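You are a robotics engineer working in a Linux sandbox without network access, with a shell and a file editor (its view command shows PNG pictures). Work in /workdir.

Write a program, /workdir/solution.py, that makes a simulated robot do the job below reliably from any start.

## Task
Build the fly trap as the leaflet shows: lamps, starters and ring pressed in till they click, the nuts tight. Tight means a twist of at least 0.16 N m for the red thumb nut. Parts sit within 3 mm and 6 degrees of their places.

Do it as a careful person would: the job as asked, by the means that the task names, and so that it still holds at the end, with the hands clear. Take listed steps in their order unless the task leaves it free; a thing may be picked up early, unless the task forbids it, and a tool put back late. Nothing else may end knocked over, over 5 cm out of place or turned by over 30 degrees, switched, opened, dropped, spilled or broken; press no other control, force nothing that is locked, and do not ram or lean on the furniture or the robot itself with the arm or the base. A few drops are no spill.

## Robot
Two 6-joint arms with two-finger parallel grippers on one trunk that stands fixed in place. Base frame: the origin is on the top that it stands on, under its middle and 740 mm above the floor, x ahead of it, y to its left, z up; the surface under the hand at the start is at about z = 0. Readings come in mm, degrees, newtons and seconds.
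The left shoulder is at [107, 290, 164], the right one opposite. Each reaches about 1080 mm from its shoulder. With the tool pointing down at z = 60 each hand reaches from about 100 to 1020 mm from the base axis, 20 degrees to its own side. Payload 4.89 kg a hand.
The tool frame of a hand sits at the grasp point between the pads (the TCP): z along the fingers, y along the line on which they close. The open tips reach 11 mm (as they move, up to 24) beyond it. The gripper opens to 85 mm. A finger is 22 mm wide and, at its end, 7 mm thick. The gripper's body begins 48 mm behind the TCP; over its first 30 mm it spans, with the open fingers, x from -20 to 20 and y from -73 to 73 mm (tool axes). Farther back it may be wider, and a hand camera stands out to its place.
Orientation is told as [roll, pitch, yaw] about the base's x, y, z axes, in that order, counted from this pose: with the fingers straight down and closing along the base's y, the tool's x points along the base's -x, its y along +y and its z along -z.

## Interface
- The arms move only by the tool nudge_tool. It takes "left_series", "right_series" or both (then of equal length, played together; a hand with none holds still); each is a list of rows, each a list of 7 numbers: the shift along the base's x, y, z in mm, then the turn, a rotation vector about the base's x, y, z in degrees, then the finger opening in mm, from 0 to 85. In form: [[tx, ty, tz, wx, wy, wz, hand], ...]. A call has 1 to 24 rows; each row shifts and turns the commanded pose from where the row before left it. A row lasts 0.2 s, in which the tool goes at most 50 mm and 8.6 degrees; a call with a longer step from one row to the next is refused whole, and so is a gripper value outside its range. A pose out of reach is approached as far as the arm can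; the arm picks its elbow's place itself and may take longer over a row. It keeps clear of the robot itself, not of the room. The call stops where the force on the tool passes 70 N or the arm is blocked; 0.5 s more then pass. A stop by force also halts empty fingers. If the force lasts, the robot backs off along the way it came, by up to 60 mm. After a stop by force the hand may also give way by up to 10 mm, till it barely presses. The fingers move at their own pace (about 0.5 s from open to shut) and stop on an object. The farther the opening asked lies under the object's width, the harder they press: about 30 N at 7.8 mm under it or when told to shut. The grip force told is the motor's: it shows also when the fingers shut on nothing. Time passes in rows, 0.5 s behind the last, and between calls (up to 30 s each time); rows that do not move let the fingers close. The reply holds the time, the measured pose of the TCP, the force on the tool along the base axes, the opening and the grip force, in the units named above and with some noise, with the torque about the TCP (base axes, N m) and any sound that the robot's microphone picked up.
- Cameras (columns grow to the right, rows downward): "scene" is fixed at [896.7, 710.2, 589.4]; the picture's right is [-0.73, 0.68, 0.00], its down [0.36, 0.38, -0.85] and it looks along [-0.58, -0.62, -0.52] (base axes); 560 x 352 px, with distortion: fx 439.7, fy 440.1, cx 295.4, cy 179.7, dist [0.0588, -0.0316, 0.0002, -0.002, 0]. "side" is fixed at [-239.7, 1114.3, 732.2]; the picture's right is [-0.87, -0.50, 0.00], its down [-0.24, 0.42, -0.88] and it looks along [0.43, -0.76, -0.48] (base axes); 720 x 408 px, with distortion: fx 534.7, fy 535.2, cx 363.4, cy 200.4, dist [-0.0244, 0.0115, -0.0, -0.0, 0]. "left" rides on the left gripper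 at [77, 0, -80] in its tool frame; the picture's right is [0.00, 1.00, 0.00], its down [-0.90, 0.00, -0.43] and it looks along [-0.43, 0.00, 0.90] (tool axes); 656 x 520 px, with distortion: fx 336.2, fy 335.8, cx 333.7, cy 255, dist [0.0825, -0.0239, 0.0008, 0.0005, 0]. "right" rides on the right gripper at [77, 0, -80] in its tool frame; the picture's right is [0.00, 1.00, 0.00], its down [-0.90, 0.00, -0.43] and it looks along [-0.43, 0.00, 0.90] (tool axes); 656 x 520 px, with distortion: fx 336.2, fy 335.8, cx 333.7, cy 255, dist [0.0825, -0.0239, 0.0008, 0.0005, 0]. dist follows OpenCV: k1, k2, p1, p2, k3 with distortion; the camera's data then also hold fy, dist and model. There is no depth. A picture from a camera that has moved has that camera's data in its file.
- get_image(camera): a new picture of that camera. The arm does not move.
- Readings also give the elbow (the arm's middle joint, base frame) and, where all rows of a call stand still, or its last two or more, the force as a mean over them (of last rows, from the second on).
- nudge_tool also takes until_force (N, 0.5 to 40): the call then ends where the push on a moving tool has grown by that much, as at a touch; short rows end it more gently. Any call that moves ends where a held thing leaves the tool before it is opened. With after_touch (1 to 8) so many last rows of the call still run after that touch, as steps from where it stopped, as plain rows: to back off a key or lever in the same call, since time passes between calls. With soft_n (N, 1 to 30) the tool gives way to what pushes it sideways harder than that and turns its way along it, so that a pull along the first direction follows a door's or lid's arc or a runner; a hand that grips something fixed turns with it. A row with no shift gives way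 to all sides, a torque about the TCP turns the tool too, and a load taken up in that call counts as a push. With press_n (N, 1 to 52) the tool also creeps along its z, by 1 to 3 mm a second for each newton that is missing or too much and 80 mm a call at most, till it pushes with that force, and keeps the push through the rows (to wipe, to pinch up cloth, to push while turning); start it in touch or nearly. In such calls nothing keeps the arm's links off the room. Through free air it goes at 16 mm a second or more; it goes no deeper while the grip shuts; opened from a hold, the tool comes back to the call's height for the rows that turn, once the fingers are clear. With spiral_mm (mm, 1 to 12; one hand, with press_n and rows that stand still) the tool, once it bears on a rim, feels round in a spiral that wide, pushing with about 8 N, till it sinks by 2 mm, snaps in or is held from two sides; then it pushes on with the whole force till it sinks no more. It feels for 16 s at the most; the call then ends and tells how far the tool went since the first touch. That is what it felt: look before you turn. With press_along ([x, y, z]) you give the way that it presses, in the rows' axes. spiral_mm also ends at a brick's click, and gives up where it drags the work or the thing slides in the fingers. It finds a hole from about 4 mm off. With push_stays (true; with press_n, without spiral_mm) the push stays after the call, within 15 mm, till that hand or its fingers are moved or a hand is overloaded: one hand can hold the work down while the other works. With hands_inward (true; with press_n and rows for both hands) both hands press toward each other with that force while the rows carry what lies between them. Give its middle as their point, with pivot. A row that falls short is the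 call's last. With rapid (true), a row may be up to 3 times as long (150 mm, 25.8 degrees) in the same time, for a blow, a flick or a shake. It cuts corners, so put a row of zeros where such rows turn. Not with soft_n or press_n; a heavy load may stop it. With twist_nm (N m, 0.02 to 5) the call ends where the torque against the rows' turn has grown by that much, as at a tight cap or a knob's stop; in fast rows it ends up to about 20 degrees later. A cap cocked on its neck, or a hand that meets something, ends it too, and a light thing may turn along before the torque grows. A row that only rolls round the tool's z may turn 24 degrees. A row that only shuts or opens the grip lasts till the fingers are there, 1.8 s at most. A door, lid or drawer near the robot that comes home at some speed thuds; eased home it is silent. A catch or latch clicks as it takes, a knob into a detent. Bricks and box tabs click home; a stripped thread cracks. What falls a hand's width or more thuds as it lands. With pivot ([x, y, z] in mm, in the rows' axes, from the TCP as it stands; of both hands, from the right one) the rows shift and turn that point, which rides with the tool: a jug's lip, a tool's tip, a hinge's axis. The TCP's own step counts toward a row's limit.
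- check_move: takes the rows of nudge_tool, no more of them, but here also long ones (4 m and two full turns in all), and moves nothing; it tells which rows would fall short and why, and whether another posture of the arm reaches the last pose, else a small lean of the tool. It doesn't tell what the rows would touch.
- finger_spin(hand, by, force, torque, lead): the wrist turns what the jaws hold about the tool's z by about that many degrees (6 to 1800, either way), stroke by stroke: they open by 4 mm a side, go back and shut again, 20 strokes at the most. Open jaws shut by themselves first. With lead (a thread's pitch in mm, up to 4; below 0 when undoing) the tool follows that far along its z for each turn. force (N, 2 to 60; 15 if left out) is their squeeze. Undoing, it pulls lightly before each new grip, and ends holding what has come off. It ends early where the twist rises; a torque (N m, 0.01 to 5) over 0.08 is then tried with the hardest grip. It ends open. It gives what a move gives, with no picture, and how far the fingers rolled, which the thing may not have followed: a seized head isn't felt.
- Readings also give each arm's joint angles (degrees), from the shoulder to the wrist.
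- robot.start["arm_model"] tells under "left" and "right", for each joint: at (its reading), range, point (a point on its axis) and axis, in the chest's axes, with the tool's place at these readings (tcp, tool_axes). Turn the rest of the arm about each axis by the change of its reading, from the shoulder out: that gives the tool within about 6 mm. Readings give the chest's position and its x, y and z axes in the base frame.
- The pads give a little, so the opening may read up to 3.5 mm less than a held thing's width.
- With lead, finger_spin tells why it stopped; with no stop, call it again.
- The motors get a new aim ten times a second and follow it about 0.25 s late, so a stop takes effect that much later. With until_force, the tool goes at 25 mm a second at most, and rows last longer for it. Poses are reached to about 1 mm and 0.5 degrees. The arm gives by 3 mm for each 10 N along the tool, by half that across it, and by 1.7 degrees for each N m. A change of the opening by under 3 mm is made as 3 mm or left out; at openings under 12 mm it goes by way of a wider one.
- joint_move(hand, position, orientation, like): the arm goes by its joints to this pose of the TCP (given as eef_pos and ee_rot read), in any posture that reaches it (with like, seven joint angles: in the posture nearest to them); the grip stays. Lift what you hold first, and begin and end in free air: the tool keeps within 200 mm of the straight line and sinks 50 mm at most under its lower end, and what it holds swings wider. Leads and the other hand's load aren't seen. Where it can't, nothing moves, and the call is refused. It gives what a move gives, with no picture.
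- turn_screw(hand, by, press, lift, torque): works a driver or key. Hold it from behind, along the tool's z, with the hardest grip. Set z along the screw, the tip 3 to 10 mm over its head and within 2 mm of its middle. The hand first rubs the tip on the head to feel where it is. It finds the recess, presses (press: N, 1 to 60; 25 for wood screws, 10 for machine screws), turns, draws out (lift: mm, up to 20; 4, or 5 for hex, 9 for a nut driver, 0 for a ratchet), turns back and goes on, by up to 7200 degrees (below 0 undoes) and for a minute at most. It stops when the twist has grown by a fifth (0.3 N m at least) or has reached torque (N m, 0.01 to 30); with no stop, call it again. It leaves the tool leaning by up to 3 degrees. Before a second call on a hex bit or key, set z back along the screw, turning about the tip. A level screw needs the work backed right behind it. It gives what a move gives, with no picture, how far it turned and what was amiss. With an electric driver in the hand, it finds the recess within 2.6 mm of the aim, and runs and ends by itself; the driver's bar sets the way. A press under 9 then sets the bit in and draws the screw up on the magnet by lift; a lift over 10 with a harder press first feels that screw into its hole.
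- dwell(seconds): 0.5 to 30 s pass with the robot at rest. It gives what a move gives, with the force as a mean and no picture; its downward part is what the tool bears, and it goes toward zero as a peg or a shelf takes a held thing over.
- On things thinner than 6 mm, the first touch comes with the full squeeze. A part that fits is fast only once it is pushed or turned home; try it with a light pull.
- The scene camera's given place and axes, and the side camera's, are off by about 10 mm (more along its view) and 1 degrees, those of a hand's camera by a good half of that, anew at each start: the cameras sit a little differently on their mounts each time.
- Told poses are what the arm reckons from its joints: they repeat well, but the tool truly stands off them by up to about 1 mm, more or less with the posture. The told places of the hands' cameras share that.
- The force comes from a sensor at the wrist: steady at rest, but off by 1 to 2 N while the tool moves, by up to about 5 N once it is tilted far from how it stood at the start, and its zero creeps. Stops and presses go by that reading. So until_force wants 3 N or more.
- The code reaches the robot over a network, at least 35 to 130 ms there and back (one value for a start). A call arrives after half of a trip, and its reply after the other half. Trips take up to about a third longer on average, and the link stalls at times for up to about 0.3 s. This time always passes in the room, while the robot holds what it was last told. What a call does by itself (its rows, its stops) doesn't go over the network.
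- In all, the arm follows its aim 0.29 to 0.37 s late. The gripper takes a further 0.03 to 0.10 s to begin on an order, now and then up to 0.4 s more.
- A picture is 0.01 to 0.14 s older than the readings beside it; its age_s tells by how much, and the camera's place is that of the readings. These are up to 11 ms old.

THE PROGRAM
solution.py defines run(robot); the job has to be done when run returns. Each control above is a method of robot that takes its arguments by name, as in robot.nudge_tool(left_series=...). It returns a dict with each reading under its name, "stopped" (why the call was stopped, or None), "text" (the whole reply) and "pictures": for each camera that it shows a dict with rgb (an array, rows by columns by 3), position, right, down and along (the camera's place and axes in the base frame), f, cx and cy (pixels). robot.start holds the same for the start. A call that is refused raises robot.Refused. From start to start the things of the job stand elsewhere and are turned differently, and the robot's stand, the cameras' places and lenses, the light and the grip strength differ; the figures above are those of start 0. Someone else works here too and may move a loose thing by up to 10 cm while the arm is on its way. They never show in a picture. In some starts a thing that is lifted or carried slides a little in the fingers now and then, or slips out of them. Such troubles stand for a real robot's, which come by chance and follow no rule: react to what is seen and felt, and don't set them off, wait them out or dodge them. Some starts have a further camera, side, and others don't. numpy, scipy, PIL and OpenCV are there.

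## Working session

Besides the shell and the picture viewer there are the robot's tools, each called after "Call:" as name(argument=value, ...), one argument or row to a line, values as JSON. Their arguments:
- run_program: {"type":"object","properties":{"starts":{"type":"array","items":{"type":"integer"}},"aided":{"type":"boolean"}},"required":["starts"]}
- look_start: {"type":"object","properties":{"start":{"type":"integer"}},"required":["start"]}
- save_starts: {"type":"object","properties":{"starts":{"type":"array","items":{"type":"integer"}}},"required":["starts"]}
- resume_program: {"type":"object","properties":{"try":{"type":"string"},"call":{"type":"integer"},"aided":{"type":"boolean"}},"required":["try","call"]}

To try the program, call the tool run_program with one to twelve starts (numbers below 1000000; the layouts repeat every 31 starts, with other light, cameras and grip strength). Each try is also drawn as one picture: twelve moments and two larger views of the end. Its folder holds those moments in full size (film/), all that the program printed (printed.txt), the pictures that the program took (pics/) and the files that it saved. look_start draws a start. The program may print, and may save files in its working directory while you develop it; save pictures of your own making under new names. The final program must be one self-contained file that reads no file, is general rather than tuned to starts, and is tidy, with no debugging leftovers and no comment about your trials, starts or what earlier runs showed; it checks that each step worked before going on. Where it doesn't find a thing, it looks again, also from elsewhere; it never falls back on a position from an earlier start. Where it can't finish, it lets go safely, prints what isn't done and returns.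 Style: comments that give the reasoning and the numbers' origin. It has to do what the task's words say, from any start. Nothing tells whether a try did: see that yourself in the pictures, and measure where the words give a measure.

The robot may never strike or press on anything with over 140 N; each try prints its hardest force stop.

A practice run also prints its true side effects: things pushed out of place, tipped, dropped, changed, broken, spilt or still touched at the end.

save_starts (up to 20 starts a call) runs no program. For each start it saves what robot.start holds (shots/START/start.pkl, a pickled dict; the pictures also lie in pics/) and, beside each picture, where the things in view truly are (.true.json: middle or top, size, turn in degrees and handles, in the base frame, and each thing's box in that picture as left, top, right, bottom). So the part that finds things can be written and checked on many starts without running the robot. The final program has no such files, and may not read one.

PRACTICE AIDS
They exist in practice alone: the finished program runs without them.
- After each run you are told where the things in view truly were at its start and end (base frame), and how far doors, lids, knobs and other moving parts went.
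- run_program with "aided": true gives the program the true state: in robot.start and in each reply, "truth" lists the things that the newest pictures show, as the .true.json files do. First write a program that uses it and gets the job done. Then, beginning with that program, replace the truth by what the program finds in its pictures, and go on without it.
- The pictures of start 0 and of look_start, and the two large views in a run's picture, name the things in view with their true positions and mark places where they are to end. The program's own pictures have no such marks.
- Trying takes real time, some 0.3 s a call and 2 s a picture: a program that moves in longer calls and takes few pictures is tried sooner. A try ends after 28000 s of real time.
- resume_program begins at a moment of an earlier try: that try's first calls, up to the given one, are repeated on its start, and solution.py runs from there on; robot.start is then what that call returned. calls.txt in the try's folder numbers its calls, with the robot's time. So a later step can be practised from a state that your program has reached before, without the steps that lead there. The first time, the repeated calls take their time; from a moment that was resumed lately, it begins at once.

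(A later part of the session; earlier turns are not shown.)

Call:
run_program(
  starts=[124,128,52,58,59,60,137,109,131,134,142,144],
)

```text
start 124: the program ran to its end; ended at 2025 s after 882 calls; force stops 0; side effects: none; picture: runs/051_start124/film.png
truly, at the start (base frame, mm): wide grille middle [483.0, 280.0, 59.0], turned -90.0 degrees; narrow grille middle [411.0, 341.0, 59.0], turned -90.0 degrees; wide grille middle [519.0, 280.0, 59.0], turned -90.0 degrees; narrow grille middle [411.0, 219.0, 59.0], turned -90.0 degrees; yellow trap card middle [447.0, 280.0, 59.0], turned -90.0 degrees; grooved post middle [347.0, 362.0, 72.0], turned -96.0 degrees; grooved post middle [343.0, 327.0, 72.0], turned -96.0 degrees; grooved post middle [340.0, 291.0, 72.0], turned -96.0 degrees; grooved post middle [336.0, 255.0, 72.0], turned -96.0 degrees; fly trap roof middle [438.0, -331.0, 12.0], turned -97.0 degrees; orange catch tray middle [183.0, -118.0, 10.0], turned -110.0 degrees; blue lamp middle [382.0, 473.0, 8.0], turned 118.0 degrees; lamp starter middle [241.0, 363.0, 11.0], turned -93.0 degrees; blue lamp middle [607.0, 285.0, 8.0], turned -172.0 degrees; lamp starter middle [535.0, 24.0, 11.0], turned 163.0 degrees; red thumb nut middle [229.0, -443.0, 8.0], turned -57.0 degrees
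truly, at the end (base frame, mm): wide grille middle [427.0, 1.0, 98.0], turned -90.0 degrees; narrow grille middle [373.0, 94.0, 98.0], turned 0.0 degrees; wide grille middle [321.0, 0.0, 98.0], turned -90.0 degrees; narrow grille middle [375.0, -92.0, 98.0], turned -180.0 degrees; yellow trap card middle [398.0, 1.0, 86.0], turned -90.0 degrees; grooved post middle [321.0, -92.0, 97.0], turned 90.0 degrees; grooved post middle [320.0, 94.0, 97.0], turned -90.0 degrees; grooved post middle [427.0, -91.0, 97.0], turned -179.0 degrees; grooved post middle [426.0, 94.0, 97.0], turned -180.0 degrees; fly trap roof middle [373.0, 2.0, 164.0], turned -90.0 degrees; orange catch tray middle [329.0, 0.0, 16.0], turned -90.0 degrees; blue lamp middle [365.0, 28.0, 86.0], turned -90.0 degrees; lamp starter middle [364.0, 67.0, 55.0], turned 179.0 degrees; blue lamp middle [365.0, -26.0, 86.0], turned -90.0 degrees; lamp starter middle [365.0, -65.0, 55.0], turned -1.0 degrees; red thumb nut middle [319.0, 94.0, 165.0], turned -6.0 degrees
The fly trap is built.

start 128: the program ran to its end; ended at 2050 s after 872 calls; force stops 0; side effects: none; picture: runs/051_start128/film.png
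truly, at the start (base frame, mm): wide grille middle [538.0, 332.0, 59.0], turned -63.0 degrees; narrow grille middle [446.0, 354.0, 59.0], turned -63.0 degrees; wide grille middle [570.0, 348.0, 59.0], turned -63.0 degrees; narrow grille middle [501.0, 245.0, 59.0], turned -63.0 degrees; yellow trap card middle [506.0, 315.0, 59.0], turned -63.0 degrees; grooved post middle [353.0, 447.0, 72.0], turned -90.0 degrees; grooved post middle [353.0, 411.0, 72.0], turned -90.0 degrees; grooved post middle [353.0, 375.0, 72.0], turned -90.0 degrees; grooved post middle [353.0, 339.0, 72.0], turned -90.0 degrees; fly trap roof middle [452.0, -192.0, 12.0], turned -90.0 degrees; orange catch tray middle [172.0, 87.0, 10.0], turned 37.0 degrees; blue lamp middle [220.0, 278.0, 8.0], turned 171.0 degrees; lamp starter middle [544.0, 144.0, 11.0], turned -29.0 degrees; blue lamp middle [286.0, 244.0, 8.0], turned 5.0 degrees; lamp starter middle [97.0, 224.0, 11.0], turned -124.0 degrees; red thumb nut middle [282.0, -183.0, 8.0], turned 106.0 degrees
truly, at the end (base frame, mm): wide grille middle [426.0, 50.0, 98.0], turned -90.0 degrees; narrow grille middle [373.0, 143.0, 98.0], turned 0.0 degrees; wide grille middle [320.0, 50.0, 98.0], turned -90.0 degrees; narrow grille middle [373.0, -43.0, 98.0], turned 0.0 degrees; yellow trap card middle [400.0, 50.0, 86.0], turned -90.0 degrees; grooved post middle [320.0, -43.0, 97.0], turned 90.0 degrees; grooved post middle [320.0, 143.0, 97.0], turned -179.0 degrees; grooved post middle [425.0, -42.0, 97.0], turned 0.0 degrees; grooved post middle [426.0, 143.0, 97.0], turned 0.0 degrees; fly trap roof middle [373.0, 51.0, 164.0], turned -90.0 degrees; orange catch tray middle [328.0, 50.0, 16.0], turned -90.0 degrees; blue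 lamp middle [364.0, 24.0, 86.0], turned 90.0 degrees; blue lamp middle [364.0, 78.0, 86.0], turned 90.0 degrees; lamp starter middle [364.0, -15.0, 55.0], turned 0.0 degrees; red thumb nut middle [319.0, 144.0, 165.0], turned 149.0 degrees; red thumb nut middle [425.0, -43.0, 165.0], turned -104.0 degrees
ring: the ring had to be moved first
The fly trap is built.

start 52: the program ran to its end; ended at 2065 s after 891 calls; force stops 0; side effects: none; picture: runs/051_start52/film.png
truly, at the start (base frame, mm): wide grille middle [462.0, 207.0, 59.0], turned -80.0 degrees; narrow grille middle [381.0, 255.0, 59.0], turned -80.0 degrees; wide grille middle [498.0, 213.0, 59.0], turned -80.0 degrees; narrow grille middle [402.0, 135.0, 59.0], turned -80.0 degrees; yellow trap card middle [427.0, 201.0, 59.0], turned -80.0 degrees; grooved post middle [307.0, 263.0, 72.0], turned -89.0 degrees; grooved post middle [308.0, 227.0, 72.0], turned -89.0 degrees; grooved post middle [309.0, 191.0, 72.0], turned -89.0 degrees; grooved post middle [310.0, 155.0, 72.0], turned -89.0 degrees; fly trap roof middle [341.0, -407.0, 12.0], turned -87.0 degrees; orange catch tray middle [143.0, -184.0, 10.0], turned -9.0 degrees; blue lamp middle [233.0, 59.0, 51.0], turned -64.0 degrees; lamp starter middle [551.0, -40.0, 11.0], turned 149.0 degrees; blue lamp middle [173.0, -29.0, 8.0], turned -110.0 degrees; lamp starter middle [160.0, 185.0, 11.0], turned -136.0 degrees; red thumb nut middle [128.0, -579.0, 8.0], turned 26.0 degrees
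truly, at the end (base frame, mm): wide grille middle [376.0, -99.0, 98.0], turned -90.0 degrees; narrow grille middle [322.0, -6.0, 98.0], turned -180.0 degrees; wide grille middle [270.0, -99.0, 98.0], turned -90.0 degrees; narrow grille middle [322.0, -191.0, 98.0], turned -180.0 degrees; yellow trap card middle [351.0, -98.0, 86.0], turned -90.0 degrees; grooved post middle [269.0, -191.0, 97.0], turned -180.0 degrees; grooved post middle [269.0, -5.0, 97.0], turned -91.0 degrees; grooved post middle [376.0, -191.0, 97.0], turned 180.0 degrees; grooved post middle [375.0, -5.0, 97.0], turned -179.0 degrees; fly trap roof middle [323.0, -98.0, 164.0], turned 90.0 degrees; orange catch tray middle [279.0, -98.0, 16.0], turned -90.0 degrees; blue lamp middle [314.0, -71.0, 86.0], turned 90.0 degrees; lamp starter middle [314.0, -164.0, 55.0], turned 0.0 degrees; blue lamp middle [314.0, -125.0, 86.0], turned -90.0 degrees; lamp starter middle [314.0, -32.0, 55.0], turned -179.0 degrees; red thumb nut middle [269.0, -191.0, 165.0], turned -13.0 degrees
The fly trap is built.

start 58: the program ran to its end; ended at 2258 s after 959 calls; force stops 0; side effects: none; picture: runs/051_start58/film.png
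truly, at the start (base frame, mm): wide grille middle [577.0, 206.0, 59.0], turned -114.0 degrees; narrow grille middle [536.0, 290.0, 59.0], turned -114.0 degrees; wide grille middle [610.0, 191.0, 59.0], turned -114.0 degrees; narrow grille middle [487.0, 179.0, 59.0], turned -114.0 degrees; yellow trap card middle [544.0, 220.0, 59.0], turned -114.0 degrees; grooved post middle [360.0, 344.0, 72.0], turned -94.0 degrees; grooved post middle [357.0, 308.0, 72.0], turned -94.0 degrees; grooved post middle [355.0, 272.0, 72.0], turned -94.0 degrees; grooved post middle [353.0, 236.0, 72.0], turned -94.0 degrees; fly trap roof middle [436.0, -334.0, 12.0], turned -90.0 degrees; orange catch tray middle [144.0, -258.0, 10.0], turned -83.0 degrees; blue lamp middle [219.0, -24.0, 8.0], turned 135.0 degrees; lamp starter middle [500.0, 22.0, 11.0], turned -24.0 degrees; blue lamp middle [424.0, 449.0, 8.0], turned 76.0 degrees; lamp starter middle [257.0, 105.0, 11.0], turned -15.0 degrees; red thumb nut middle [309.0, -440.0, 8.0], turned 124.0 degrees
truly, at the end (base frame, mm): wide grille middle [425.0, -49.0, 98.0], turned -90.0 degrees; narrow grille middle [372.0, 45.0, 98.0], turned 180.0 degrees; wide grille middle [319.0, -48.0, 98.0], turned -90.0 degrees; narrow grille middle [371.0, -140.0, 98.0], turned 0.0 degrees; yellow trap card middle [400.0, -49.0, 86.0], turned -90.0 degrees; grooved post middle [319.0, -140.0, 97.0], turned -90.0 degrees; grooved post middle [319.0, 46.0, 97.0], turned -90.0 degrees; grooved post middle [424.0, -141.0, 97.0], turned 178.0 degrees; grooved post middle [425.0, 45.0, 97.0], turned 180.0 degrees; fly trap roof middle [372.0, -47.0, 164.0], turned -90.0 degrees; orange catch tray middle [329.0, -47.0, 16.0], turned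 -90.0 degrees; blue lamp middle [364.0, -21.0, 86.0], turned -90.0 degrees; lamp starter middle [363.0, -114.0, 55.0], turned 170.0 degrees; blue lamp middle [363.0, -75.0, 86.0], turned -90.0 degrees; lamp starter middle [364.0, 18.0, 55.0], turned 15.0 degrees; red thumb nut middle [424.0, -141.0, 165.0], turned 75.0 degrees
starter: the starter had to be moved first
roof: the fingers were stopped on their way to the roof
roof: the roof is not where it was
The fly trap is built.

start 59: the program ran to its end; ended at 2062 s after 881 calls; force stops 0; side effects: none; picture: runs/051_start59/film.png
truly, at the start (base frame, mm): wide grille middle [515.0, 248.0, 59.0], turned -90.0 degrees; narrow grille middle [443.0, 309.0, 59.0], turned -90.0 degrees; wide grille middle [551.0, 248.0, 59.0], turned -90.0 degrees; narrow grille middle [443.0, 187.0, 59.0], turned -90.0 degrees; yellow trap card middle [479.0, 248.0, 59.0], turned -90.0 degrees; grooved post middle [371.0, 438.0, 72.0], turned -86.0 degrees; grooved post middle [374.0, 403.0, 72.0], turned -86.0 degrees; grooved post middle [376.0, 367.0, 72.0], turned -86.0 degrees; grooved post middle [379.0, 331.0, 72.0], turned -86.0 degrees; fly trap roof middle [426.0, -377.0, 12.0], turned 70.0 degrees; orange catch tray middle [167.0, 91.0, 10.0], turned -49.0 degrees; blue lamp middle [246.0, 295.0, 51.0], turned -30.0 degrees; lamp starter middle [567.0, -7.0, 11.0], turned -32.0 degrees; blue lamp middle [655.0, 228.0, 8.0], turned 170.0 degrees; lamp starter middle [286.0, 423.0, 11.0], turned 151.0 degrees; red thumb nut middle [300.0, -185.0, 8.0], turned -101.0 degrees
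truly, at the end (base frame, mm): wide grille middle [426.0, 1.0, 98.0], turned 90.0 degrees; narrow grille middle [374.0, 94.0, 98.0], turned 0.0 degrees; wide grille middle [320.0, 1.0, 98.0], turned -90.0 degrees; narrow grille middle [373.0, -91.0, 98.0], turned 180.0 degrees; yellow trap card middle [400.0, 1.0, 86.0], turned 90.0 degrees; grooved post middle [320.0, -91.0, 97.0], turned 90.0 degrees; grooved post middle [320.0, 94.0, 97.0], turned 0.0 degrees; grooved post middle [426.0, -92.0, 97.0], turned -1.0 degrees; grooved post middle [426.0, 94.0, 97.0], turned 0.0 degrees; fly trap roof middle [373.0, 2.0, 164.0], turned -90.0 degrees; orange catch tray middle [329.0, 1.0, 16.0], turned -90.0 degrees; blue lamp middle [365.0, 28.0, 86.0], turned 90.0 degrees; lamp starter middle [365.0, 67.0, 55.0], turned -1.0 degrees; blue lamp middle [365.0, -26.0, 86.0], turned -90.0 degrees; lamp starter middle [364.0, -65.0, 55.0], turned 33.0 degrees; red thumb nut middle [426.0, 94.0, 165.0], turned -95.0 degrees
starter: the starter had to be moved first
The fly trap is built.

start 60: the program ran to its end; ended at 2061 s after 921 calls; force stops 0; side effects: none; picture: runs/051_start60/film.png
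truly, at the start (base frame, mm): wide grille middle [533.0, 130.0, 59.0], turned -115.0 degrees; narrow grille middle [494.0, 216.0, 59.0], turned -115.0 degrees; wide grille middle [565.0, 114.0, 59.0], turned -115.0 degrees; narrow grille middle [442.0, 106.0, 59.0], turned -115.0 degrees; yellow trap card middle [500.0, 145.0, 59.0], turned -115.0 degrees; grooved post middle [347.0, 279.0, 72.0], turned -94.0 degrees; grooved post middle [345.0, 243.0, 72.0], turned -94.0 degrees; grooved post middle [342.0, 207.0, 72.0], turned -94.0 degrees; grooved post middle [339.0, 171.0, 72.0], turned -94.0 degrees; fly trap roof middle [415.0, -443.0, 12.0], turned -70.0 degrees; orange catch tray middle [208.0, -591.0, 10.0], turned 29.0 degrees; blue lamp middle [526.0, -79.0, 8.0], turned 163.0 degrees; lamp starter middle [245.0, -78.0, 11.0], turned -58.0 degrees; blue lamp middle [168.0, -91.0, 8.0], turned 25.0 degrees; lamp starter middle [154.0, 24.0, 11.0], turned -107.0 degrees; red thumb nut middle [172.0, -258.0, 8.0], turned -116.0 degrees
truly, at the end (base frame, mm): wide grille middle [426.0, -150.0, 98.0], turned -91.0 degrees; narrow grille middle [376.0, -56.0, 98.0], turned 0.0 degrees; wide grille middle [321.0, -149.0, 98.0], turned -91.0 degrees; narrow grille middle [372.0, -242.0, 98.0], turned 179.0 degrees; yellow trap card middle [401.0, -149.0, 86.0], turned -91.0 degrees; grooved post middle [319.0, -241.0, 97.0], turned 179.0 degrees; grooved post middle [322.0, -55.0, 97.0], turned 179.0 degrees; grooved post middle [425.0, -242.0, 97.0], turned 179.0 degrees; grooved post middle [428.0, -56.0, 97.0], turned 180.0 degrees; fly trap roof middle [374.0, -149.0, 164.0], turned 89.0 degrees; orange catch tray middle [330.0, -147.0, 16.0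], turned -91.0 degrees; blue lamp middle [365.0, -175.0, 86.0], turned 89.0 degrees; lamp starter middle [364.0, -214.0, 55.0], turned 166.0 degrees; blue lamp middle [366.0, -121.0, 86.0], turned -91.0 degrees; lamp starter middle [366.0, -82.0, 55.0], turned -179.0 degrees; red thumb nut middle [425.0, -242.0, 165.0], turned -106.0 degrees
The fly trap is built.

start 137: the program ran to its end; ended at 531 s after 332 calls; force stops 2, the hardest at 72 N; side effects: none; picture: runs/051_start137/film.png
truly, at the start (base frame, mm): wide grille middle [423.0, 259.0, 59.0], turned -85.0 degrees; narrow grille middle [346.0, 314.0, 59.0], turned -85.0 degrees; wide grille middle [459.0, 262.0, 59.0], turned -85.0 degrees; narrow grille middle [356.0, 192.0, 59.0], turned -85.0 degrees; yellow trap card middle [387.0, 256.0, 59.0], turned -85.0 degrees; grooved post middle [272.0, 394.0, 72.0], turned -90.0 degrees; grooved post middle [272.0, 358.0, 72.0], turned -90.0 degrees; grooved post middle [272.0, 322.0, 72.0], turned -90.0 degrees; grooved post middle [272.0, 286.0, 72.0], turned -90.0 degrees; fly trap roof middle [411.0, -261.0, 12.0], turned -89.0 degrees; orange catch tray middle [52.0, -292.0, 10.0], turned 82.0 degrees; blue lamp middle [171.0, 94.0, 8.0], turned 137.0 degrees; lamp starter middle [519.0, 243.0, 11.0], turned -33.0 degrees; blue lamp middle [169.0, -23.0, 8.0], turned -97.0 degrees; lamp starter middle [18.0, 175.0, 11.0], turned -93.0 degrees; red thumb nut middle [219.0, -98.0, 8.0], turned 13.0 degrees
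truly, at the end (base frame, mm): wide grille middle [423.0, 259.0, 59.0], turned -85.0 degrees; narrow grille middle [346.0, 314.0, 59.0], turned -85.0 degrees; wide grille middle [459.0, 262.0, 59.0], turned -85.0 degrees; narrow grille middle [356.0, 192.0, 59.0], turned -85.0 degrees; yellow trap card middle [387.0, 256.0, 59.0], turned -85.0 degrees; grooved post middle [272.0, 394.0, 72.0], turned -90.0 degrees; grooved post middle [272.0, 358.0, 72.0], turned -90.0 degrees; grooved post middle [272.0, 322.0, 72.0], turned -90.0 degrees; grooved post middle [272.0, 286.0, 72.0], turned -90.0 degrees; fly trap roof middle [411.0, -261.0, 12.0], turned -89.0 degrees; orange catch tray middle [283.0, 1.0, 16.0], turned -90.0 degrees; blue lamp middle [317.0, 27.0, 86.0], turned 90.0 degrees; lamp starter middle [318.0, 66.0, 55.0], turned 178.0 degrees; blue lamp middle [317.0, -27.0, 86.0], turned -90.0 degrees; lamp starter middle [18.0, 175.0, 11.0], turned -93.0 degrees; red thumb nut middle [219.0, -98.0, 8.0], turned 13.0 degrees
tray: the tray had to be moved first
Stopped: the starter does not go home. Not done: starter, starter, card, post, post, post, post, wide grille, wide grille, narrow grille, narrow grille, roof, nut, nut, nut, nut, ring.

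start 109: the program ran to its end; ended at 2145 s after 959 calls; force stops 0; side effects: none; picture: runs/051_start109/film.png
truly, at the start (base frame, mm): wide grille middle [445.0, 304.0, 59.0], turned -94.0 degrees; narrow grille middle [377.0, 370.0, 59.0], turned -94.0 degrees; wide grille middle [481.0, 302.0, 59.0], turned -94.0 degrees; narrow grille middle [369.0, 248.0, 59.0], turned -94.0 degrees; yellow trap card middle [409.0, 307.0, 59.0], turned -94.0 degrees; grooved post middle [286.0, 437.0, 72.0], turned -90.0 degrees; grooved post middle [286.0, 401.0, 72.0], turned -90.0 degrees; grooved post middle [286.0, 365.0, 72.0], turned -90.0 degrees; grooved post middle [286.0, 329.0, 72.0], turned -90.0 degrees; fly trap roof middle [393.0, -209.0, 12.0], turned -90.0 degrees; orange catch tray middle [153.0, -267.0, 10.0], turned -108.0 degrees; blue lamp middle [186.0, 77.0, 8.0], turned 164.0 degrees; lamp starter middle [105.0, 85.0, 11.0], turned 34.0 degrees; blue lamp middle [229.0, 537.0, 8.0], turned -98.0 degrees; lamp starter middle [100.0, 276.0, 11.0], turned -54.0 degrees; red thumb nut middle [263.0, -371.0, 8.0], turned -41.0 degrees
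truly, at the end (base frame, mm): wide grille middle [376.0, 51.0, 98.0], turned -90.0 degrees; narrow grille middle [322.0, 144.0, 98.0], turned 1.0 degrees; wide grille middle [270.0, 51.0, 98.0], turned -89.0 degrees; narrow grille middle [323.0, -41.0, 98.0], turned -180.0 degrees; yellow trap card middle [350.0, 51.0, 86.0], turned -90.0 degrees; grooved post middle [270.0, -41.0, 97.0], turned 179.0 degrees; grooved post middle [269.0, 144.0, 97.0], turned -180.0 degrees; grooved post middle [376.0, -41.0, 97.0], turned 179.0 degrees; grooved post middle [375.0, 145.0, 97.0], turned -89.0 degrees; fly trap roof middle [323.0, 52.0, 164.0], turned -90.0 degrees; orange catch tray middle [281.0, 51.0, 16.0], turned -90.0 degrees; blue lamp middle [314.0, 78.0, 86.0], turned 90.0 degrees; lamp starter middle [314.0, 117.0, 55.0], turned -159.0 degrees; blue lamp middle [315.0, 24.0, 86.0], turned -90.0 degrees; lamp starter middle [315.0, -15.0, 55.0], turned -15.0 degrees; red thumb nut middle [376.0, -41.0, 165.0], turned -17.0 degrees
starter: the starter had to be moved first
The fly trap is built.

start 131: the program ran to its end; ended at 2088 s after 933 calls; force stops 0; side effects: none; picture: runs/051_start131/film.png
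truly, at the start (base frame, mm): wide grille middle [598.0, 189.0, 59.0], turned -86.0 degrees; narrow grille middle [522.0, 244.0, 59.0], turned -86.0 degrees; wide grille middle [634.0, 191.0, 59.0], turned -86.0 degrees; narrow grille middle [531.0, 122.0, 59.0], turned -86.0 degrees; yellow trap card middle [562.0, 186.0, 59.0], turned -86.0 degrees; grooved post middle [410.0, 312.0, 72.0], turned -96.0 degrees; grooved post middle [406.0, 277.0, 72.0], turned -96.0 degrees; grooved post middle [402.0, 241.0, 72.0], turned -96.0 degrees; grooved post middle [398.0, 205.0, 72.0], turned -96.0 degrees; fly trap roof middle [465.0, -325.0, 12.0], turned -90.0 degrees; orange catch tray middle [262.0, -287.0, 10.0], turned 27.0 degrees; blue lamp middle [361.0, 455.0, 8.0], turned -110.0 degrees; lamp starter middle [189.0, 70.0, 11.0], turned -78.0 degrees; blue lamp middle [99.0, 245.0, 8.0], turned -38.0 degrees; lamp starter middle [147.0, 332.0, 11.0], turned -134.0 degrees; red thumb nut middle [322.0, -412.0, 8.0], turned 70.0 degrees
truly, at the end (base frame, mm): wide grille middle [426.0, -49.0, 98.0], turned -90.0 degrees; narrow grille middle [373.0, 43.0, 98.0], turned 1.0 degrees; wide grille middle [320.0, -50.0, 98.0], turned -90.0 degrees; narrow grille middle [374.0, -141.0, 98.0], turned 0.0 degrees; yellow trap card middle [398.0, -49.0, 86.0], turned -90.0 degrees; grooved post middle [320.0, -142.0, 97.0], turned -91.0 degrees; grooved post middle [319.0, 43.0, 97.0], turned 0.0 degrees; grooved post middle [426.0, -142.0, 97.0], turned 179.0 degrees; grooved post middle [425.0, 44.0, 97.0], turned -180.0 degrees; fly trap roof middle [373.0, -49.0, 164.0], turned 90.0 degrees; orange catch tray middle [331.0, -49.0, 16.0], turned -90.0 degrees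; blue lamp middle [365.0, -22.0, 86.0], turned -90.0 degrees; lamp starter middle [365.0, 17.0, 55.0], turned -177.0 degrees; blue lamp middle [365.0, -76.0, 86.0], turned 90.0 degrees; lamp starter middle [365.0, -115.0, 55.0], turned -57.0 degrees; red thumb nut middle [426.0, -142.0, 165.0], turned 15.0 degrees
starter: the starter had to be moved first
starter: the starter is not where it was
The fly trap is built.

start 134: the program ran to its end; ended at 2184 s after 972 calls; force stops 0; side effects: none; picture: runs/051_start134/film.png
truly, at the start (base frame, mm): wide grille middle [465.0, 223.0, 59.0], turned -91.0 degrees; narrow grille middle [394.0, 286.0, 59.0], turned -91.0 degrees; wide grille middle [501.0, 222.0, 59.0], turned -91.0 degrees; narrow grille middle [392.0, 164.0, 59.0], turned -91.0 degrees; yellow trap card middle [429.0, 224.0, 59.0], turned -91.0 degrees; grooved post middle [335.0, 340.0, 72.0], turned -90.0 degrees; grooved post middle [335.0, 304.0, 72.0], turned -90.0 degrees; grooved post middle [335.0, 268.0, 72.0], turned -90.0 degrees; grooved post middle [335.0, 232.0, 72.0], turned -90.0 degrees; fly trap roof middle [452.0, -377.0, 12.0], turned -86.0 degrees; orange catch tray middle [100.0, -129.0, 10.0], turned -136.0 degrees; blue lamp middle [180.0, 62.0, 8.0], turned 6.0 degrees; lamp starter middle [231.0, -20.0, 11.0], turned 91.0 degrees; blue lamp middle [632.0, 142.0, 8.0], turned -161.0 degrees; lamp starter middle [564.0, 165.0, 11.0], turned -69.0 degrees; red thumb nut middle [219.0, -69.0, 8.0], turned -68.0 degrees
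truly, at the end (base frame, mm): wide grille middle [426.0, -50.0, 98.0], turned 91.0 degrees; narrow grille middle [372.0, 43.0, 98.0], turned -180.0 degrees; wide grille middle [321.0, -50.0, 98.0], turned -90.0 degrees; narrow grille middle [374.0, -142.0, 98.0], turned -180.0 degrees; yellow trap card middle [401.0, -50.0, 86.0], turned -90.0 degrees; grooved post middle [321.0, -143.0, 97.0], turned -89.0 degrees; grooved post middle [319.0, 43.0, 97.0], turned -90.0 degrees; grooved post middle [427.0, -142.0, 97.0], turned -180.0 degrees; grooved post middle [425.0, 44.0, 97.0], turned -179.0 degrees; fly trap roof middle [374.0, -50.0, 164.0], turned 91.0 degrees; orange catch tray middle [329.0, -50.0, 16.0], turned -90.0 degrees; blue lamp middle [366.0, -77.0, 86.0], turned 90.0 degrees; lamp starter middle [365.0, 16.0, 55.0], turned -9.0 degrees; blue lamp middle [365.0, -23.0, 86.0], turned -90.0 degrees; lamp starter middle [366.0, -116.0, 55.0], turned -168.0 degrees; red thumb nut middle [426.0, 44.0, 165.0], turned -71.0 degrees
tray: the fingers did not close on the tray
tray: the tray is not where it was
tray: the tray had to be moved first
starter: the starter had to be moved first
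The fly trap is built.

start 142: the program ran to its end; ended at 2035 s after 891 calls; force stops 0; side effects: none; picture: runs/051_start142/film.png
truly, at the start (base frame, mm): wide grille middle [431.0, 262.0, 59.0], turned -88.0 degrees; narrow grille middle [357.0, 320.0, 59.0], turned -88.0 degrees; wide grille middle [467.0, 264.0, 59.0], turned -88.0 degrees; narrow grille middle [362.0, 198.0, 59.0], turned -88.0 degrees; yellow trap card middle [395.0, 261.0, 59.0], turned -88.0 degrees; grooved post middle [285.0, 390.0, 72.0], turned -90.0 degrees; grooved post middle [285.0, 354.0, 72.0], turned -90.0 degrees; grooved post middle [285.0, 318.0, 72.0], turned -90.0 degrees; grooved post middle [285.0, 282.0, 72.0], turned -90.0 degrees; fly trap roof middle [391.0, -280.0, 12.0], turned -94.0 degrees; orange catch tray middle [222.0, -237.0, 10.0], turned -93.0 degrees; blue lamp middle [165.0, 57.0, 8.0], turned 152.0 degrees; lamp starter middle [164.0, -76.0, 11.0], turned -9.0 degrees; blue lamp middle [614.0, 15.0, 8.0], turned 27.0 degrees; lamp starter middle [179.0, 207.0, 11.0], turned 62.0 degrees; red thumb nut middle [356.0, -461.0, 8.0], turned -79.0 degrees
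truly, at the end (base frame, mm): wide grille middle [377.0, 1.0, 98.0], turned 90.0 degrees; narrow grille middle [325.0, 94.0, 98.0], turned 180.0 degrees; wide grille middle [271.0, 0.0, 98.0], turned -90.0 degrees; narrow grille middle [323.0, -92.0, 98.0], turned 180.0 degrees; yellow trap card middle [351.0, 0.0, 86.0], turned -90.0 degrees; grooved post middle [270.0, -92.0, 97.0], turned 90.0 degrees; grooved post middle [271.0, 94.0, 97.0], turned -90.0 degrees; grooved post middle [376.0, -93.0, 97.0], turned 178.0 degrees; grooved post middle [377.0, 93.0, 97.0], turned -91.0 degrees; fly trap roof middle [324.0, 0.0, 164.0], turned -90.0 degrees; orange catch tray middle [280.0, 0.0, 16.0], turned -90.0 degrees; blue lamp middle [315.0, 27.0, 86.0], turned -90.0 degrees; lamp starter middle [315.0, -66.0, 55.0], turned 0.0 degrees; blue lamp middle [315.0, -27.0, 86.0], turned -90.0 degrees; lamp starter middle [315.0, 66.0, 55.0], turned -2.0 degrees; red thumb nut middle [377.0, 92.0, 165.0], turned -14.0 degrees
The fly trap is built.

start 144: the program ran to its end; ended at 609 s after 386 calls; force stops 0; side effects: none; picture: runs/051_start144/film.png
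truly, at the start (base frame, mm): wide grille middle [430.0, 183.0, 59.0], turned -90.0 degrees; narrow grille middle [358.0, 245.0, 59.0], turned -90.0 degrees; wide grille middle [466.0, 183.0, 59.0], turned -90.0 degrees; narrow grille middle [357.0, 123.0, 59.0], turned -90.0 degrees; yellow trap card middle [394.0, 184.0, 59.0], turned -90.0 degrees; grooved post middle [300.0, 325.0, 72.0], turned -93.0 degrees; grooved post middle [298.0, 289.0, 72.0], turned -93.0 degrees; grooved post middle [296.0, 253.0, 72.0], turned -93.0 degrees; grooved post middle [294.0, 217.0, 72.0], turned -93.0 degrees; fly trap roof middle [399.0, -427.0, 12.0], turned -86.0 degrees; orange catch tray middle [180.0, -274.0, 10.0], turned -172.0 degrees; blue lamp middle [515.0, -35.0, 8.0], turned 18.0 degrees; lamp starter middle [555.0, 79.0, 11.0], turned -11.0 degrees; blue lamp middle [581.0, 236.0, 8.0], turned 98.0 degrees; lamp starter middle [146.0, 194.0, 11.0], turned -75.0 degrees; red thumb nut middle [127.0, -59.0, 8.0], turned -49.0 degrees
truly, at the end (base frame, mm): wide grille middle [430.0, 183.0, 59.0], turned -90.0 degrees; narrow grille middle [358.0, 245.0, 59.0], turned -90.0 degrees; wide grille middle [466.0, 183.0, 59.0], turned -90.0 degrees; narrow grille middle [357.0, 123.0, 59.0], turned -90.0 degrees; yellow trap card middle [394.0, 184.0, 59.0], turned -90.0 degrees; grooved post middle [300.0, 325.0, 72.0], turned -93.0 degrees; grooved post middle [298.0, 289.0, 72.0], turned -93.0 degrees; grooved post middle [296.0, 253.0, 72.0], turned -93.0 degrees; grooved post middle [294.0, 217.0, 72.0], turned -93.0 degrees; fly trap roof middle [399.0, -427.0, 12.0], turned -86.0 degrees; orange catch tray middle [281.0, -101.0, 16.0], turned -90.0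 degrees; blue lamp middle [317.0, -73.0, 86.0], turned 90.0 degrees; lamp starter middle [317.0, -166.0, 55.0], turned 2.0 degrees; blue lamp middle [317.0, -127.0, 86.0], turned -90.0 degrees; lamp starter middle [317.0, -34.0, 55.0], turned 179.0 degrees; red thumb nut middle [173.0, 30.0, 8.0], turned 11.0 degrees
lamp: the fingers did not close on the lamp
lamp: the lamp is not where it was
Stopped: the starter does not go home. Not done: starter, card, post, post, post, post, wide grille, wide grille, narrow grille, narrow grille, roof, nut, nut, nut, nut, ring.
```

```bash
cd /workdir; for r in 137 144; do echo == $r; tail -95 runs/051_start$r/calls.txt | awk '{printf "%s:%s:%s ", $1,$2,substr($4,1,3)}'; echo; ls runs/051_start$r/pics/*.png | tail -22 | xargs -n1 basename | tr '\n' ' '; echo; done; cat dev/args.py dev/main.py | head -80; cat runs/051_start137/pics/$(ls runs/051_start137/pics | grep json | tail -1)
```

```text
== 137
238:377.3:nud 239:377.3:get 240:378.4:nud 241:378.5:get 242:379.6:che 243:383.1:nud 244:386.3:nud 245:387.4:nud 246:387.4:get 247:388.9:nud 248:389.0:che 249:391.7:nud 250:393.6:nud 251:393.7:get 252:395.0:nud 253:397.3:nud 254:398.4:nud 255:400.3:nud 256:400.4:che 257:403.8:nud 258:403.9:che 259:409.4:nud 260:410.3:nud 261:410.4:che 262:415.1:nud 263:416.2:nud 264:416.3:get 265:417.4:nud 266:417.4:get 267:418.8:nud 268:421.0:nud 269:422.1:nud 270:423.2:nud 271:425.2:nud 272:425.5:che 273:427.8:nud 274:428.0:che 275:432.9:nud 276:437.6:nud 277:439.6:nud 278:439.7:che 279:443.8:nud 280:447.6:nud 281:448.7:nud 282:448.8:get 283:449.9:nud 284:449.9:get 285:452.2:nud 286:453.3:nud 287:453.3:get 288:454.4:nud 289:454.5:get 290:456.1:nud 291:460.9:nud 292:463.6:nud 293:467.7:nud 294:470.8:nud 295:473.0:nud 296:474.9:nud 297:476.0:nud 298:477.1:nud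 299:477.1:get 300:478.2:nud 301:478.3:get 302:478.6:che 303:479.5:nud 304:480.8:nud 305:483.0:nud 306:484.1:nud 307:485.8:nud 308:489.3:nud 309:492.4:nud 310:495.1:nud 311:496.1:nud 312:497.8:nud 313:499.1:nud 314:499.1:get 315:499.3:che 316:500.2:nud 317:501.5:nud 318:503.8:nud 319:504.9:nud 320:506.3:nud 321:509.6:nud 322:512.5:nud 323:515.4:nud 324:516.5:nud 325:518.2:nud 326:519.3:nud 327:519.3:get 328:520.3:che 329:523.8:nud 330:527.1:nud 331:527.2:che 332:531.3:nud 
222_right.png 228_left.png 243_left.png 245_right.png 259_right.png 262_left.png 265_right.png 267_left.png 277_right.png 279_left.png 284_left.png 290_left.png 304_left.png 306_right.png 323_right.png 325_left.png 328_right.png 330_left.png 341_right.png 343_left.png 357_right.png 371_right.png 
== 144
292:458.5:nud 293:459.6:nud 294:461.4:nud 295:462.5:nud 296:462.6:get 297:463.8:nud 298:463.9:get 299:464.4:che 300:467.9:nud 301:469.3:nud 302:469.5:che 303:474.8:nud 304:476.0:nud 305:476.1:get 306:477.6:nud 307:477.7:che 308:479.4:nud 309:480.5:nud 310:480.7:get 311:482.0:nud 312:484.3:nud 313:485.5:nud 314:487.4:nud 315:487.6:che 316:492.7:nud 317:494.1:nud 318:494.2:che 319:497.7:nud 320:498.8:nud 321:499.0:get 322:500.1:nud 323:500.2:get 324:501.6:nud 325:503.9:nud 326:505.1:nud 327:506.2:nud 328:508.3:nud 329:508.6:che 330:513.1:nud 331:514.6:nud 332:514.7:che 333:518.6:nud 334:522.6:nud 335:523.7:nud 336:523.8:get 337:525.0:nud 338:525.1:get 339:527.5:nud 340:528.6:nud 341:528.7:get 342:529.9:nud 343:530.0:get 344:531.7:nud 345:536.4:nud 346:539.0:nud 347:542.2:nud 348:546.9:nud 349:549.0:nud 350:550.7:nud 351:551.8:nud 352:552.9:nud 353:553.0:get 354:554.2:nud 355:554.3:get 356:554.7:che 357:555.6:nud 358:556.9:nud 359:559.2:nud 360:560.3:nud 361:562.2:nud 362:564.8:nud 363:568.1:nud 364:573.3:nud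 365:574.4:nud 366:576.1:nud 367:577.2:nud 368:577.4:get 369:577.6:che 370:578.5:nud 371:579.9:nud 372:582.2:nud 373:583.3:nud 374:585.1:nud 375:587.9:nud 376:591.1:nud 377:595.8:nud 378:597.4:nud 379:599.3:nud 380:600.4:nud 381:601.5:nud 382:601.6:get 383:602.0:che 384:605.2:nud 385:605.4:che 386:608.8:nud 
286_right.png 291_right.png 304_right.png 306_left.png 323_left.png 325_right.png 328_left.png 330_right.png 337_left.png 339_right.png 347_left.png 352_left.png 364_left.png 366_right.png 380_right.png 382_left.png 385_right.png 387_left.png 398_right.png 400_left.png 414_right.png 428_right.png 
FROM,FIRST,LAST,SPIN=None,0,99,True
# dev main: the real run(), logged; SPIN=False leaves the nuts loose on the rods; FROM resumes a state
_run=run
def print(*a,**k):
    if k.get('file'): return __import__('builtins').print(*a,**k)
    log('PRINT',*a); __import__('builtins').print(*a)
_insist=insist
def insist(shop,seat,step,*a):
    global SHOP; SHOP=shop
    k=SEATS.index(seat); log('SEAT',k,seat.kind,step.__name__,'real',round(_tm.time()-T0))
    if k>=LAST: raise Lost('dev stop')
    if step.__name__=='build_in': save_state(shop,f'before{k}')
    if SPIN=='check' and seat.kind=='ring':
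        try:
            sh=close_look(shop,[apply(shop.base.pose,(0,0,185))],[0,60,-60],(10,25),(300,380))
            true=[t for t in REC.get_image(camera=sh.arm.name).get('truth',[]) if 'nut' in t['name']][0]
            nut=min([t for t in shop.things if t.kind=='nut'],key=lambda t:norm(t.middle()-true['centre']))
            arm=min(shop.arms,key=lambda a:norm(a.tool[:3,3]-nut.pose[:3,3])); nut.pose=frame(nut.pose[:3,3])@turn(z=heading(arm.tool[:3,1]))
            take_again(shop,arm,nut); arm.held=None; truth(arm,'nut')
            for tq in (0.2,0.25,0.3,0.35,0.45,0.6):
                arm.call('finger_spin',hand=arm.name,by=60,lead=PITCH,force=15,torque=tq); arm.aim=arm.tool; log('   NUT tq',tq); truth(arm,'nut')
            let_go(arm)
        except (Trouble,IndexError,AttributeError) as e: log('check failed',e)
    def logged(*b):
        try: return step(*b)
        except Trouble:
            log(' / '.join(f'{f.name}:{f.lineno}' for f in _tb.extract_tb(_sys.exc_info()[2])[1:])); save_state(shop,f'trouble{REC.n}'); raise
    return _insist(shop,seat,logged,*a)
_survey=survey
def survey(shop):
    _survey(shop); log('wall',shop.wall,'base',shop.base.pose[:3,3],heading(shop.base.pose[:3,0]))
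    for t in shop.things[1:]:
        if t.kind in KIT or 'board' in t.kind: log('  ',t.kind,t.middle().round())
traced('look_at_seat',lambda r,*a: log(f'  seat out {r:.1f}'))
traced('find_again',lambda r,shop,t: log('  found',t.kind,t.middle(),t.pose[2,:3]))
traced('set_down',lambda r,shop,arm,*a: log('  set down',arm.name,arm.tool[:3,3]))
traced('slide_out',lambda r,shop,t,*a: log('  pushed',t.kind,t.middle()))
traced('hand_over',lambda r,shop,*a: log('  handed to',r.name,r.opening))
if not SPIN:
    def tighten(shop,arm): return True
    _las=look_at_seat
    def look_at_seat(shop,arm,thing,seat,*a): return _las(shop,arm,thing,seat,*a)-7*(seat.kind=='nut')
T0=_tm.time()
def run(robot):
    global REC,SEATS
    try:
        if FROM:
            shop=load_state(robot,FROM)
            try:
                for seat in SEATS[FIRST:]: insist(shop,seat,build_in,seat)
            except (Trouble,Lost) as t: print('Stopped',t)
            clear_hands(shop)
        else:
            REC=Rec(robot); _run(REC)
    except Exception: log(_tb.format_exc()[-1500:]); print('CRASH')
    log('END real',round(_tm.time()-T0))
{"position": [317.1, 142.8, 198.0], "right": [1.0, 0.0018, 0.0012], "down": [0.001, -0.9037, 0.4282], "along": [0.0018, -0.4282, -0.9037], "f": 336.2, "cx": 333.7, "cy": 255.0, "fy": 335.8, "dist": [0.0825, -0.0239, 0.0008, 0.0005, 0], "model": "radial", "age_s": 0.057}
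```

View /workdir/runs/051_start137/film.png

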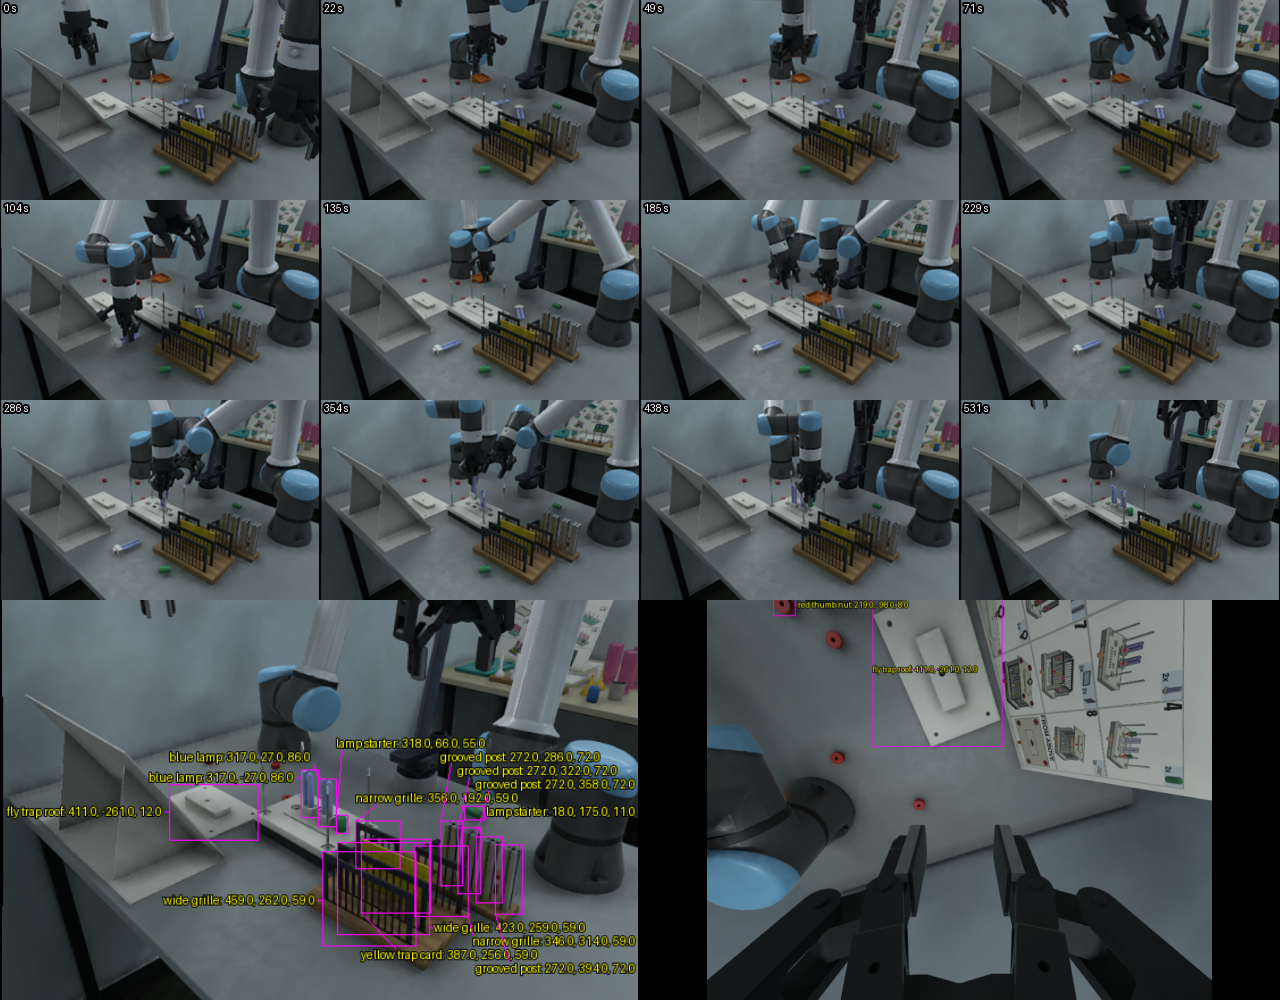

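```bash
cd /workdir && ls runs/046_start49 | head -20 | tr '\n' ' '; echo; for f in runs/0[2-4]*/log.txt; do e=$(grep -a "END real" $f | tail -1 | awk '{print $NF}'); n=$(wc -l < $(dirname $f)/calls.txt); [ -n "$e" ] && [ $n -gt 800 ] && echo -n "$(basename $(dirname $f)):$n:$e "; done; echo; grep -a -h -o -i "[^|]\{0,60\}\(snap\|pop\|click\)[^|]\{0,60\}" runs/*/log.txt | sed 's/[0-9.-]\+/N/g' | sort | uniq -c | sort -rn | head -12; grep -a -i -B3 -A1 "pop" runs/*/log.txt | cut -c1-260 | head -30; grep -a -i -B3 -A2 "snap" runs/046_start49/log.txt | cut -c1-240 | sed -n 14,32p
```

```text
c0006_left.png c0010_left.png c0016_left.png c0020_left.png c0024_left.png c0028_left.png c0032_left.png c0036_left.png c0042_right.png c0046_right.png c0050_right.png c0054_right.png c0058_right.png c0062_right.png c0066_left.png c0070_right.png c0075_right.png c0094_left.png c0105_left.png c0107_right.png 
026_start1:882:2335 026_start10:960:2465 026_start11:1213:3218 026_start13:890:2299 026_start2:894:2167 026_start3:1036:2664 026_start4:899:2316 026_start5:870:2236 026_start6:839:2154 026_start7:938:2552 026_start8:1112:3698 026_start9:883:2284 030_start12:962:5366 030_start14:951:5340 030_start31:934:5041 030_start32:954:5068 030_start33:938:5143 030_start34:1136:5741 030_start35:908:5082 030_start36:1030:5170 030_start37:1095:5754 030_start42:1028:5484 037_start43:922:3663 037_start45:930:3842 037_start46:906:3749 037_start62:924:3916 037_start63:959:3856 037_start64:1003:3866 037_start65:926:3623 037_start67:943:3954 037_start68:959:3933 037_start69:978:3792 043_start16:1004:4457 043_start17:976:4037 043_start18:924:3931 043_start19:957:4157 043_start20:962:4117 043_start70:932:3907 043_start71:948:4125 043_start72:950:3990 043_start73:1023:4260 043_start74:934:4059 043_start75:974:4366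 043_start76:872:3699 044_start100:900:3937 044_start104:977:4053 044_start47:964:3980 044_start48:887:3879 044_start77:968:4336 044_start93:882:3902 044_start94:893:3992 044_start95:945:4206 044_start96:921:3988 044_start97:882:3826 044_start98:968:4295 044_start99:926:3977 046_start101:982:5256 046_start102:972:5128 046_start103:953:4955 046_start105:918:4941 046_start107:981:5326 046_start108:883:4915 046_start49:909:5066 046_start50:909:4996 046_start51:913:4910 046_start78:1084:5367 046_start79:894:5011 
    208 [N Ns cN]   > left nudge_tool ['heard: snap', 'stopped in row N (left hand): touch']
    143 [N Ns cN]   > right nudge_tool ['heard: snap', 'stopped in row N (right hand): touch']
      2 [N Ns cN]   > right nudge_tool ['heard: snap', 'hardest press of base, trunk or arm so far: N N', 'stop
      2 [N Ns cN]   > left nudge_tool ['heard: snap', 'hardest press of base, trunk or arm so far: N N', 'stop
      1 ol went since the first touch: [N, N, N]', 'heard: snap', 'stopped in row N (right hand): it sank and bears again, 
      1 [N Ns cN]   > right nudge_tool ['heard: snap']
      1 [N Ns cN]   > left nudge_tool ['heard: snap']
      1 [N Ns cN]   > left nudge_tool ['heard: pop']
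runs/044_start100/log.txt-[347 561s c49]   seat out -0.1
runs/044_start100/log.txt-[347 561s c49] SEAT 5 card build_in real 816
runs/044_start100/log.txt-[347 561s c49] STATE before5 347
runs/044_start100/log.txt:[351 571s c50]   > left nudge_tool ['heard: pop']
runs/044_start100/log.txt-[355 584s c50]     fit_resting < look_again [355] [0.98] 51 [-0.35  0.46  0.04  0.    0.02 -0.22] 14
--
[290 447s c44]     fit_held < measure_grip [288, 290] [0.75 0.58] 82 [ 0.03  0.01  0.07 -0.    0.33 -0.  ] 8
[292 452s c45]    stop on way to -4: out 4.6 [ -7.53  65.96  41.57  -0.09   0.08 179.94] F [0.  0.5 0.9]
[294 455s c45]    stop on way to -4: out 1.7 [ -7.83  66.26  38.67  -0.09   0.08 179.94] F [0.1 0.5 1.3]
[295 458s c45]   > left nudge_tool ['heard: snap', 'stopped in row 12 (left hand): touch']
[295 458s c45]    stop on way to -14: out 0.4 [  -7.93   65.86   37.37    0.09   -0.08 -179.96] F [0.2 0.2 1.9]
[301 463s c45]     fit_trap < place_trap [299] [0.93] 574 [ 0.06 -0.36  0.02  0.12  0.1  -0.01] 301
--
[348 545s c48]     fit_trap < sight [348] [0.92] 555 [ 0.62  0.3  -0.22  0.06 -0.13 -0.02] 254
[348 545s c48]     fit_held < measure_grip [346, 348] [0.53 0.83] 88 [ 0.05  0.    0.17 -0.    0.4   0.  ] 10
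[350 551s c49]    stop on way to -4: out 1.1 [ -7.98 -66.32  38.09  -0.36  -0.12  -0.05] F [0.5 0.5 0.7]
[351 554s c49]   > right nudge_tool ['heard: snap', 'stopped in row 12 (right hand): touch']
[351 554s c49]    stop on way to -14: out -0.1 [ -7.68 -66.04  36.89   0.04  -0.12  -0.05] F [-0.9  0.3  1. ]
[357 559s c49]     fit_trap < place_trap [355] [0.95] 466 [ 0.19 -0.02  0.13 -0.12 -0.05 -0.02] 232
--
[894 2106s c116]     fit_held < measure_grip [892, 894] [1. 1.] 17 [-0.73 -0.01  0.14  0.   -0.18 -0.  ] 10
[896 2112s c116]    stop on way to -4: out 9.7 [  0.21  -0.31 172.9   -0.07   0.12   0.08] F [-0.92  1.09  1.19]
[898 2117s c116]    stop on way to -4: out 2.3 [  0.14  -0.1  165.5    0.33   0.02   0.08] F [-0.62  0.2   2.6 ]
[899 2120s c116]   > left nudge_tool ['heard: snap', 'stopped in row 13 (left hand): touch']
```

```bash
cd /workdir && python - <<'E'
import cv2,numpy as np,glob,os
rows=[]
for run,names in (('051_start137',['304_left','306_right','323_right','341_right','371_right']),('051_start144',['352_left','364_left','366_right','398_right','428_right'])):
    rows.append(np.hstack([cv2.putText(cv2.resize(cv2.imread(f'runs/{run}/pics/{n}.png'),(394,312)),n,(5,20),0,0.6,(0,255,255),2) for n in names]))
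for run,names in (('051_start137',['267_left','277_right','279_left','284_left','290_left']),('051_start144',['328_left','330_right','337_left','339_right','347_left'])):
    rows.append(np.hstack([cv2.putText(cv2.resize(cv2.imread(f'runs/{run}/pics/{n}.png'),(394,312)),n,(5,20),0,0.6,(0,255,255),2) for n in names]))
cv2.imwrite('tmp/v51.png',np.vstack(rows))
E
```

```text
(no output)
```

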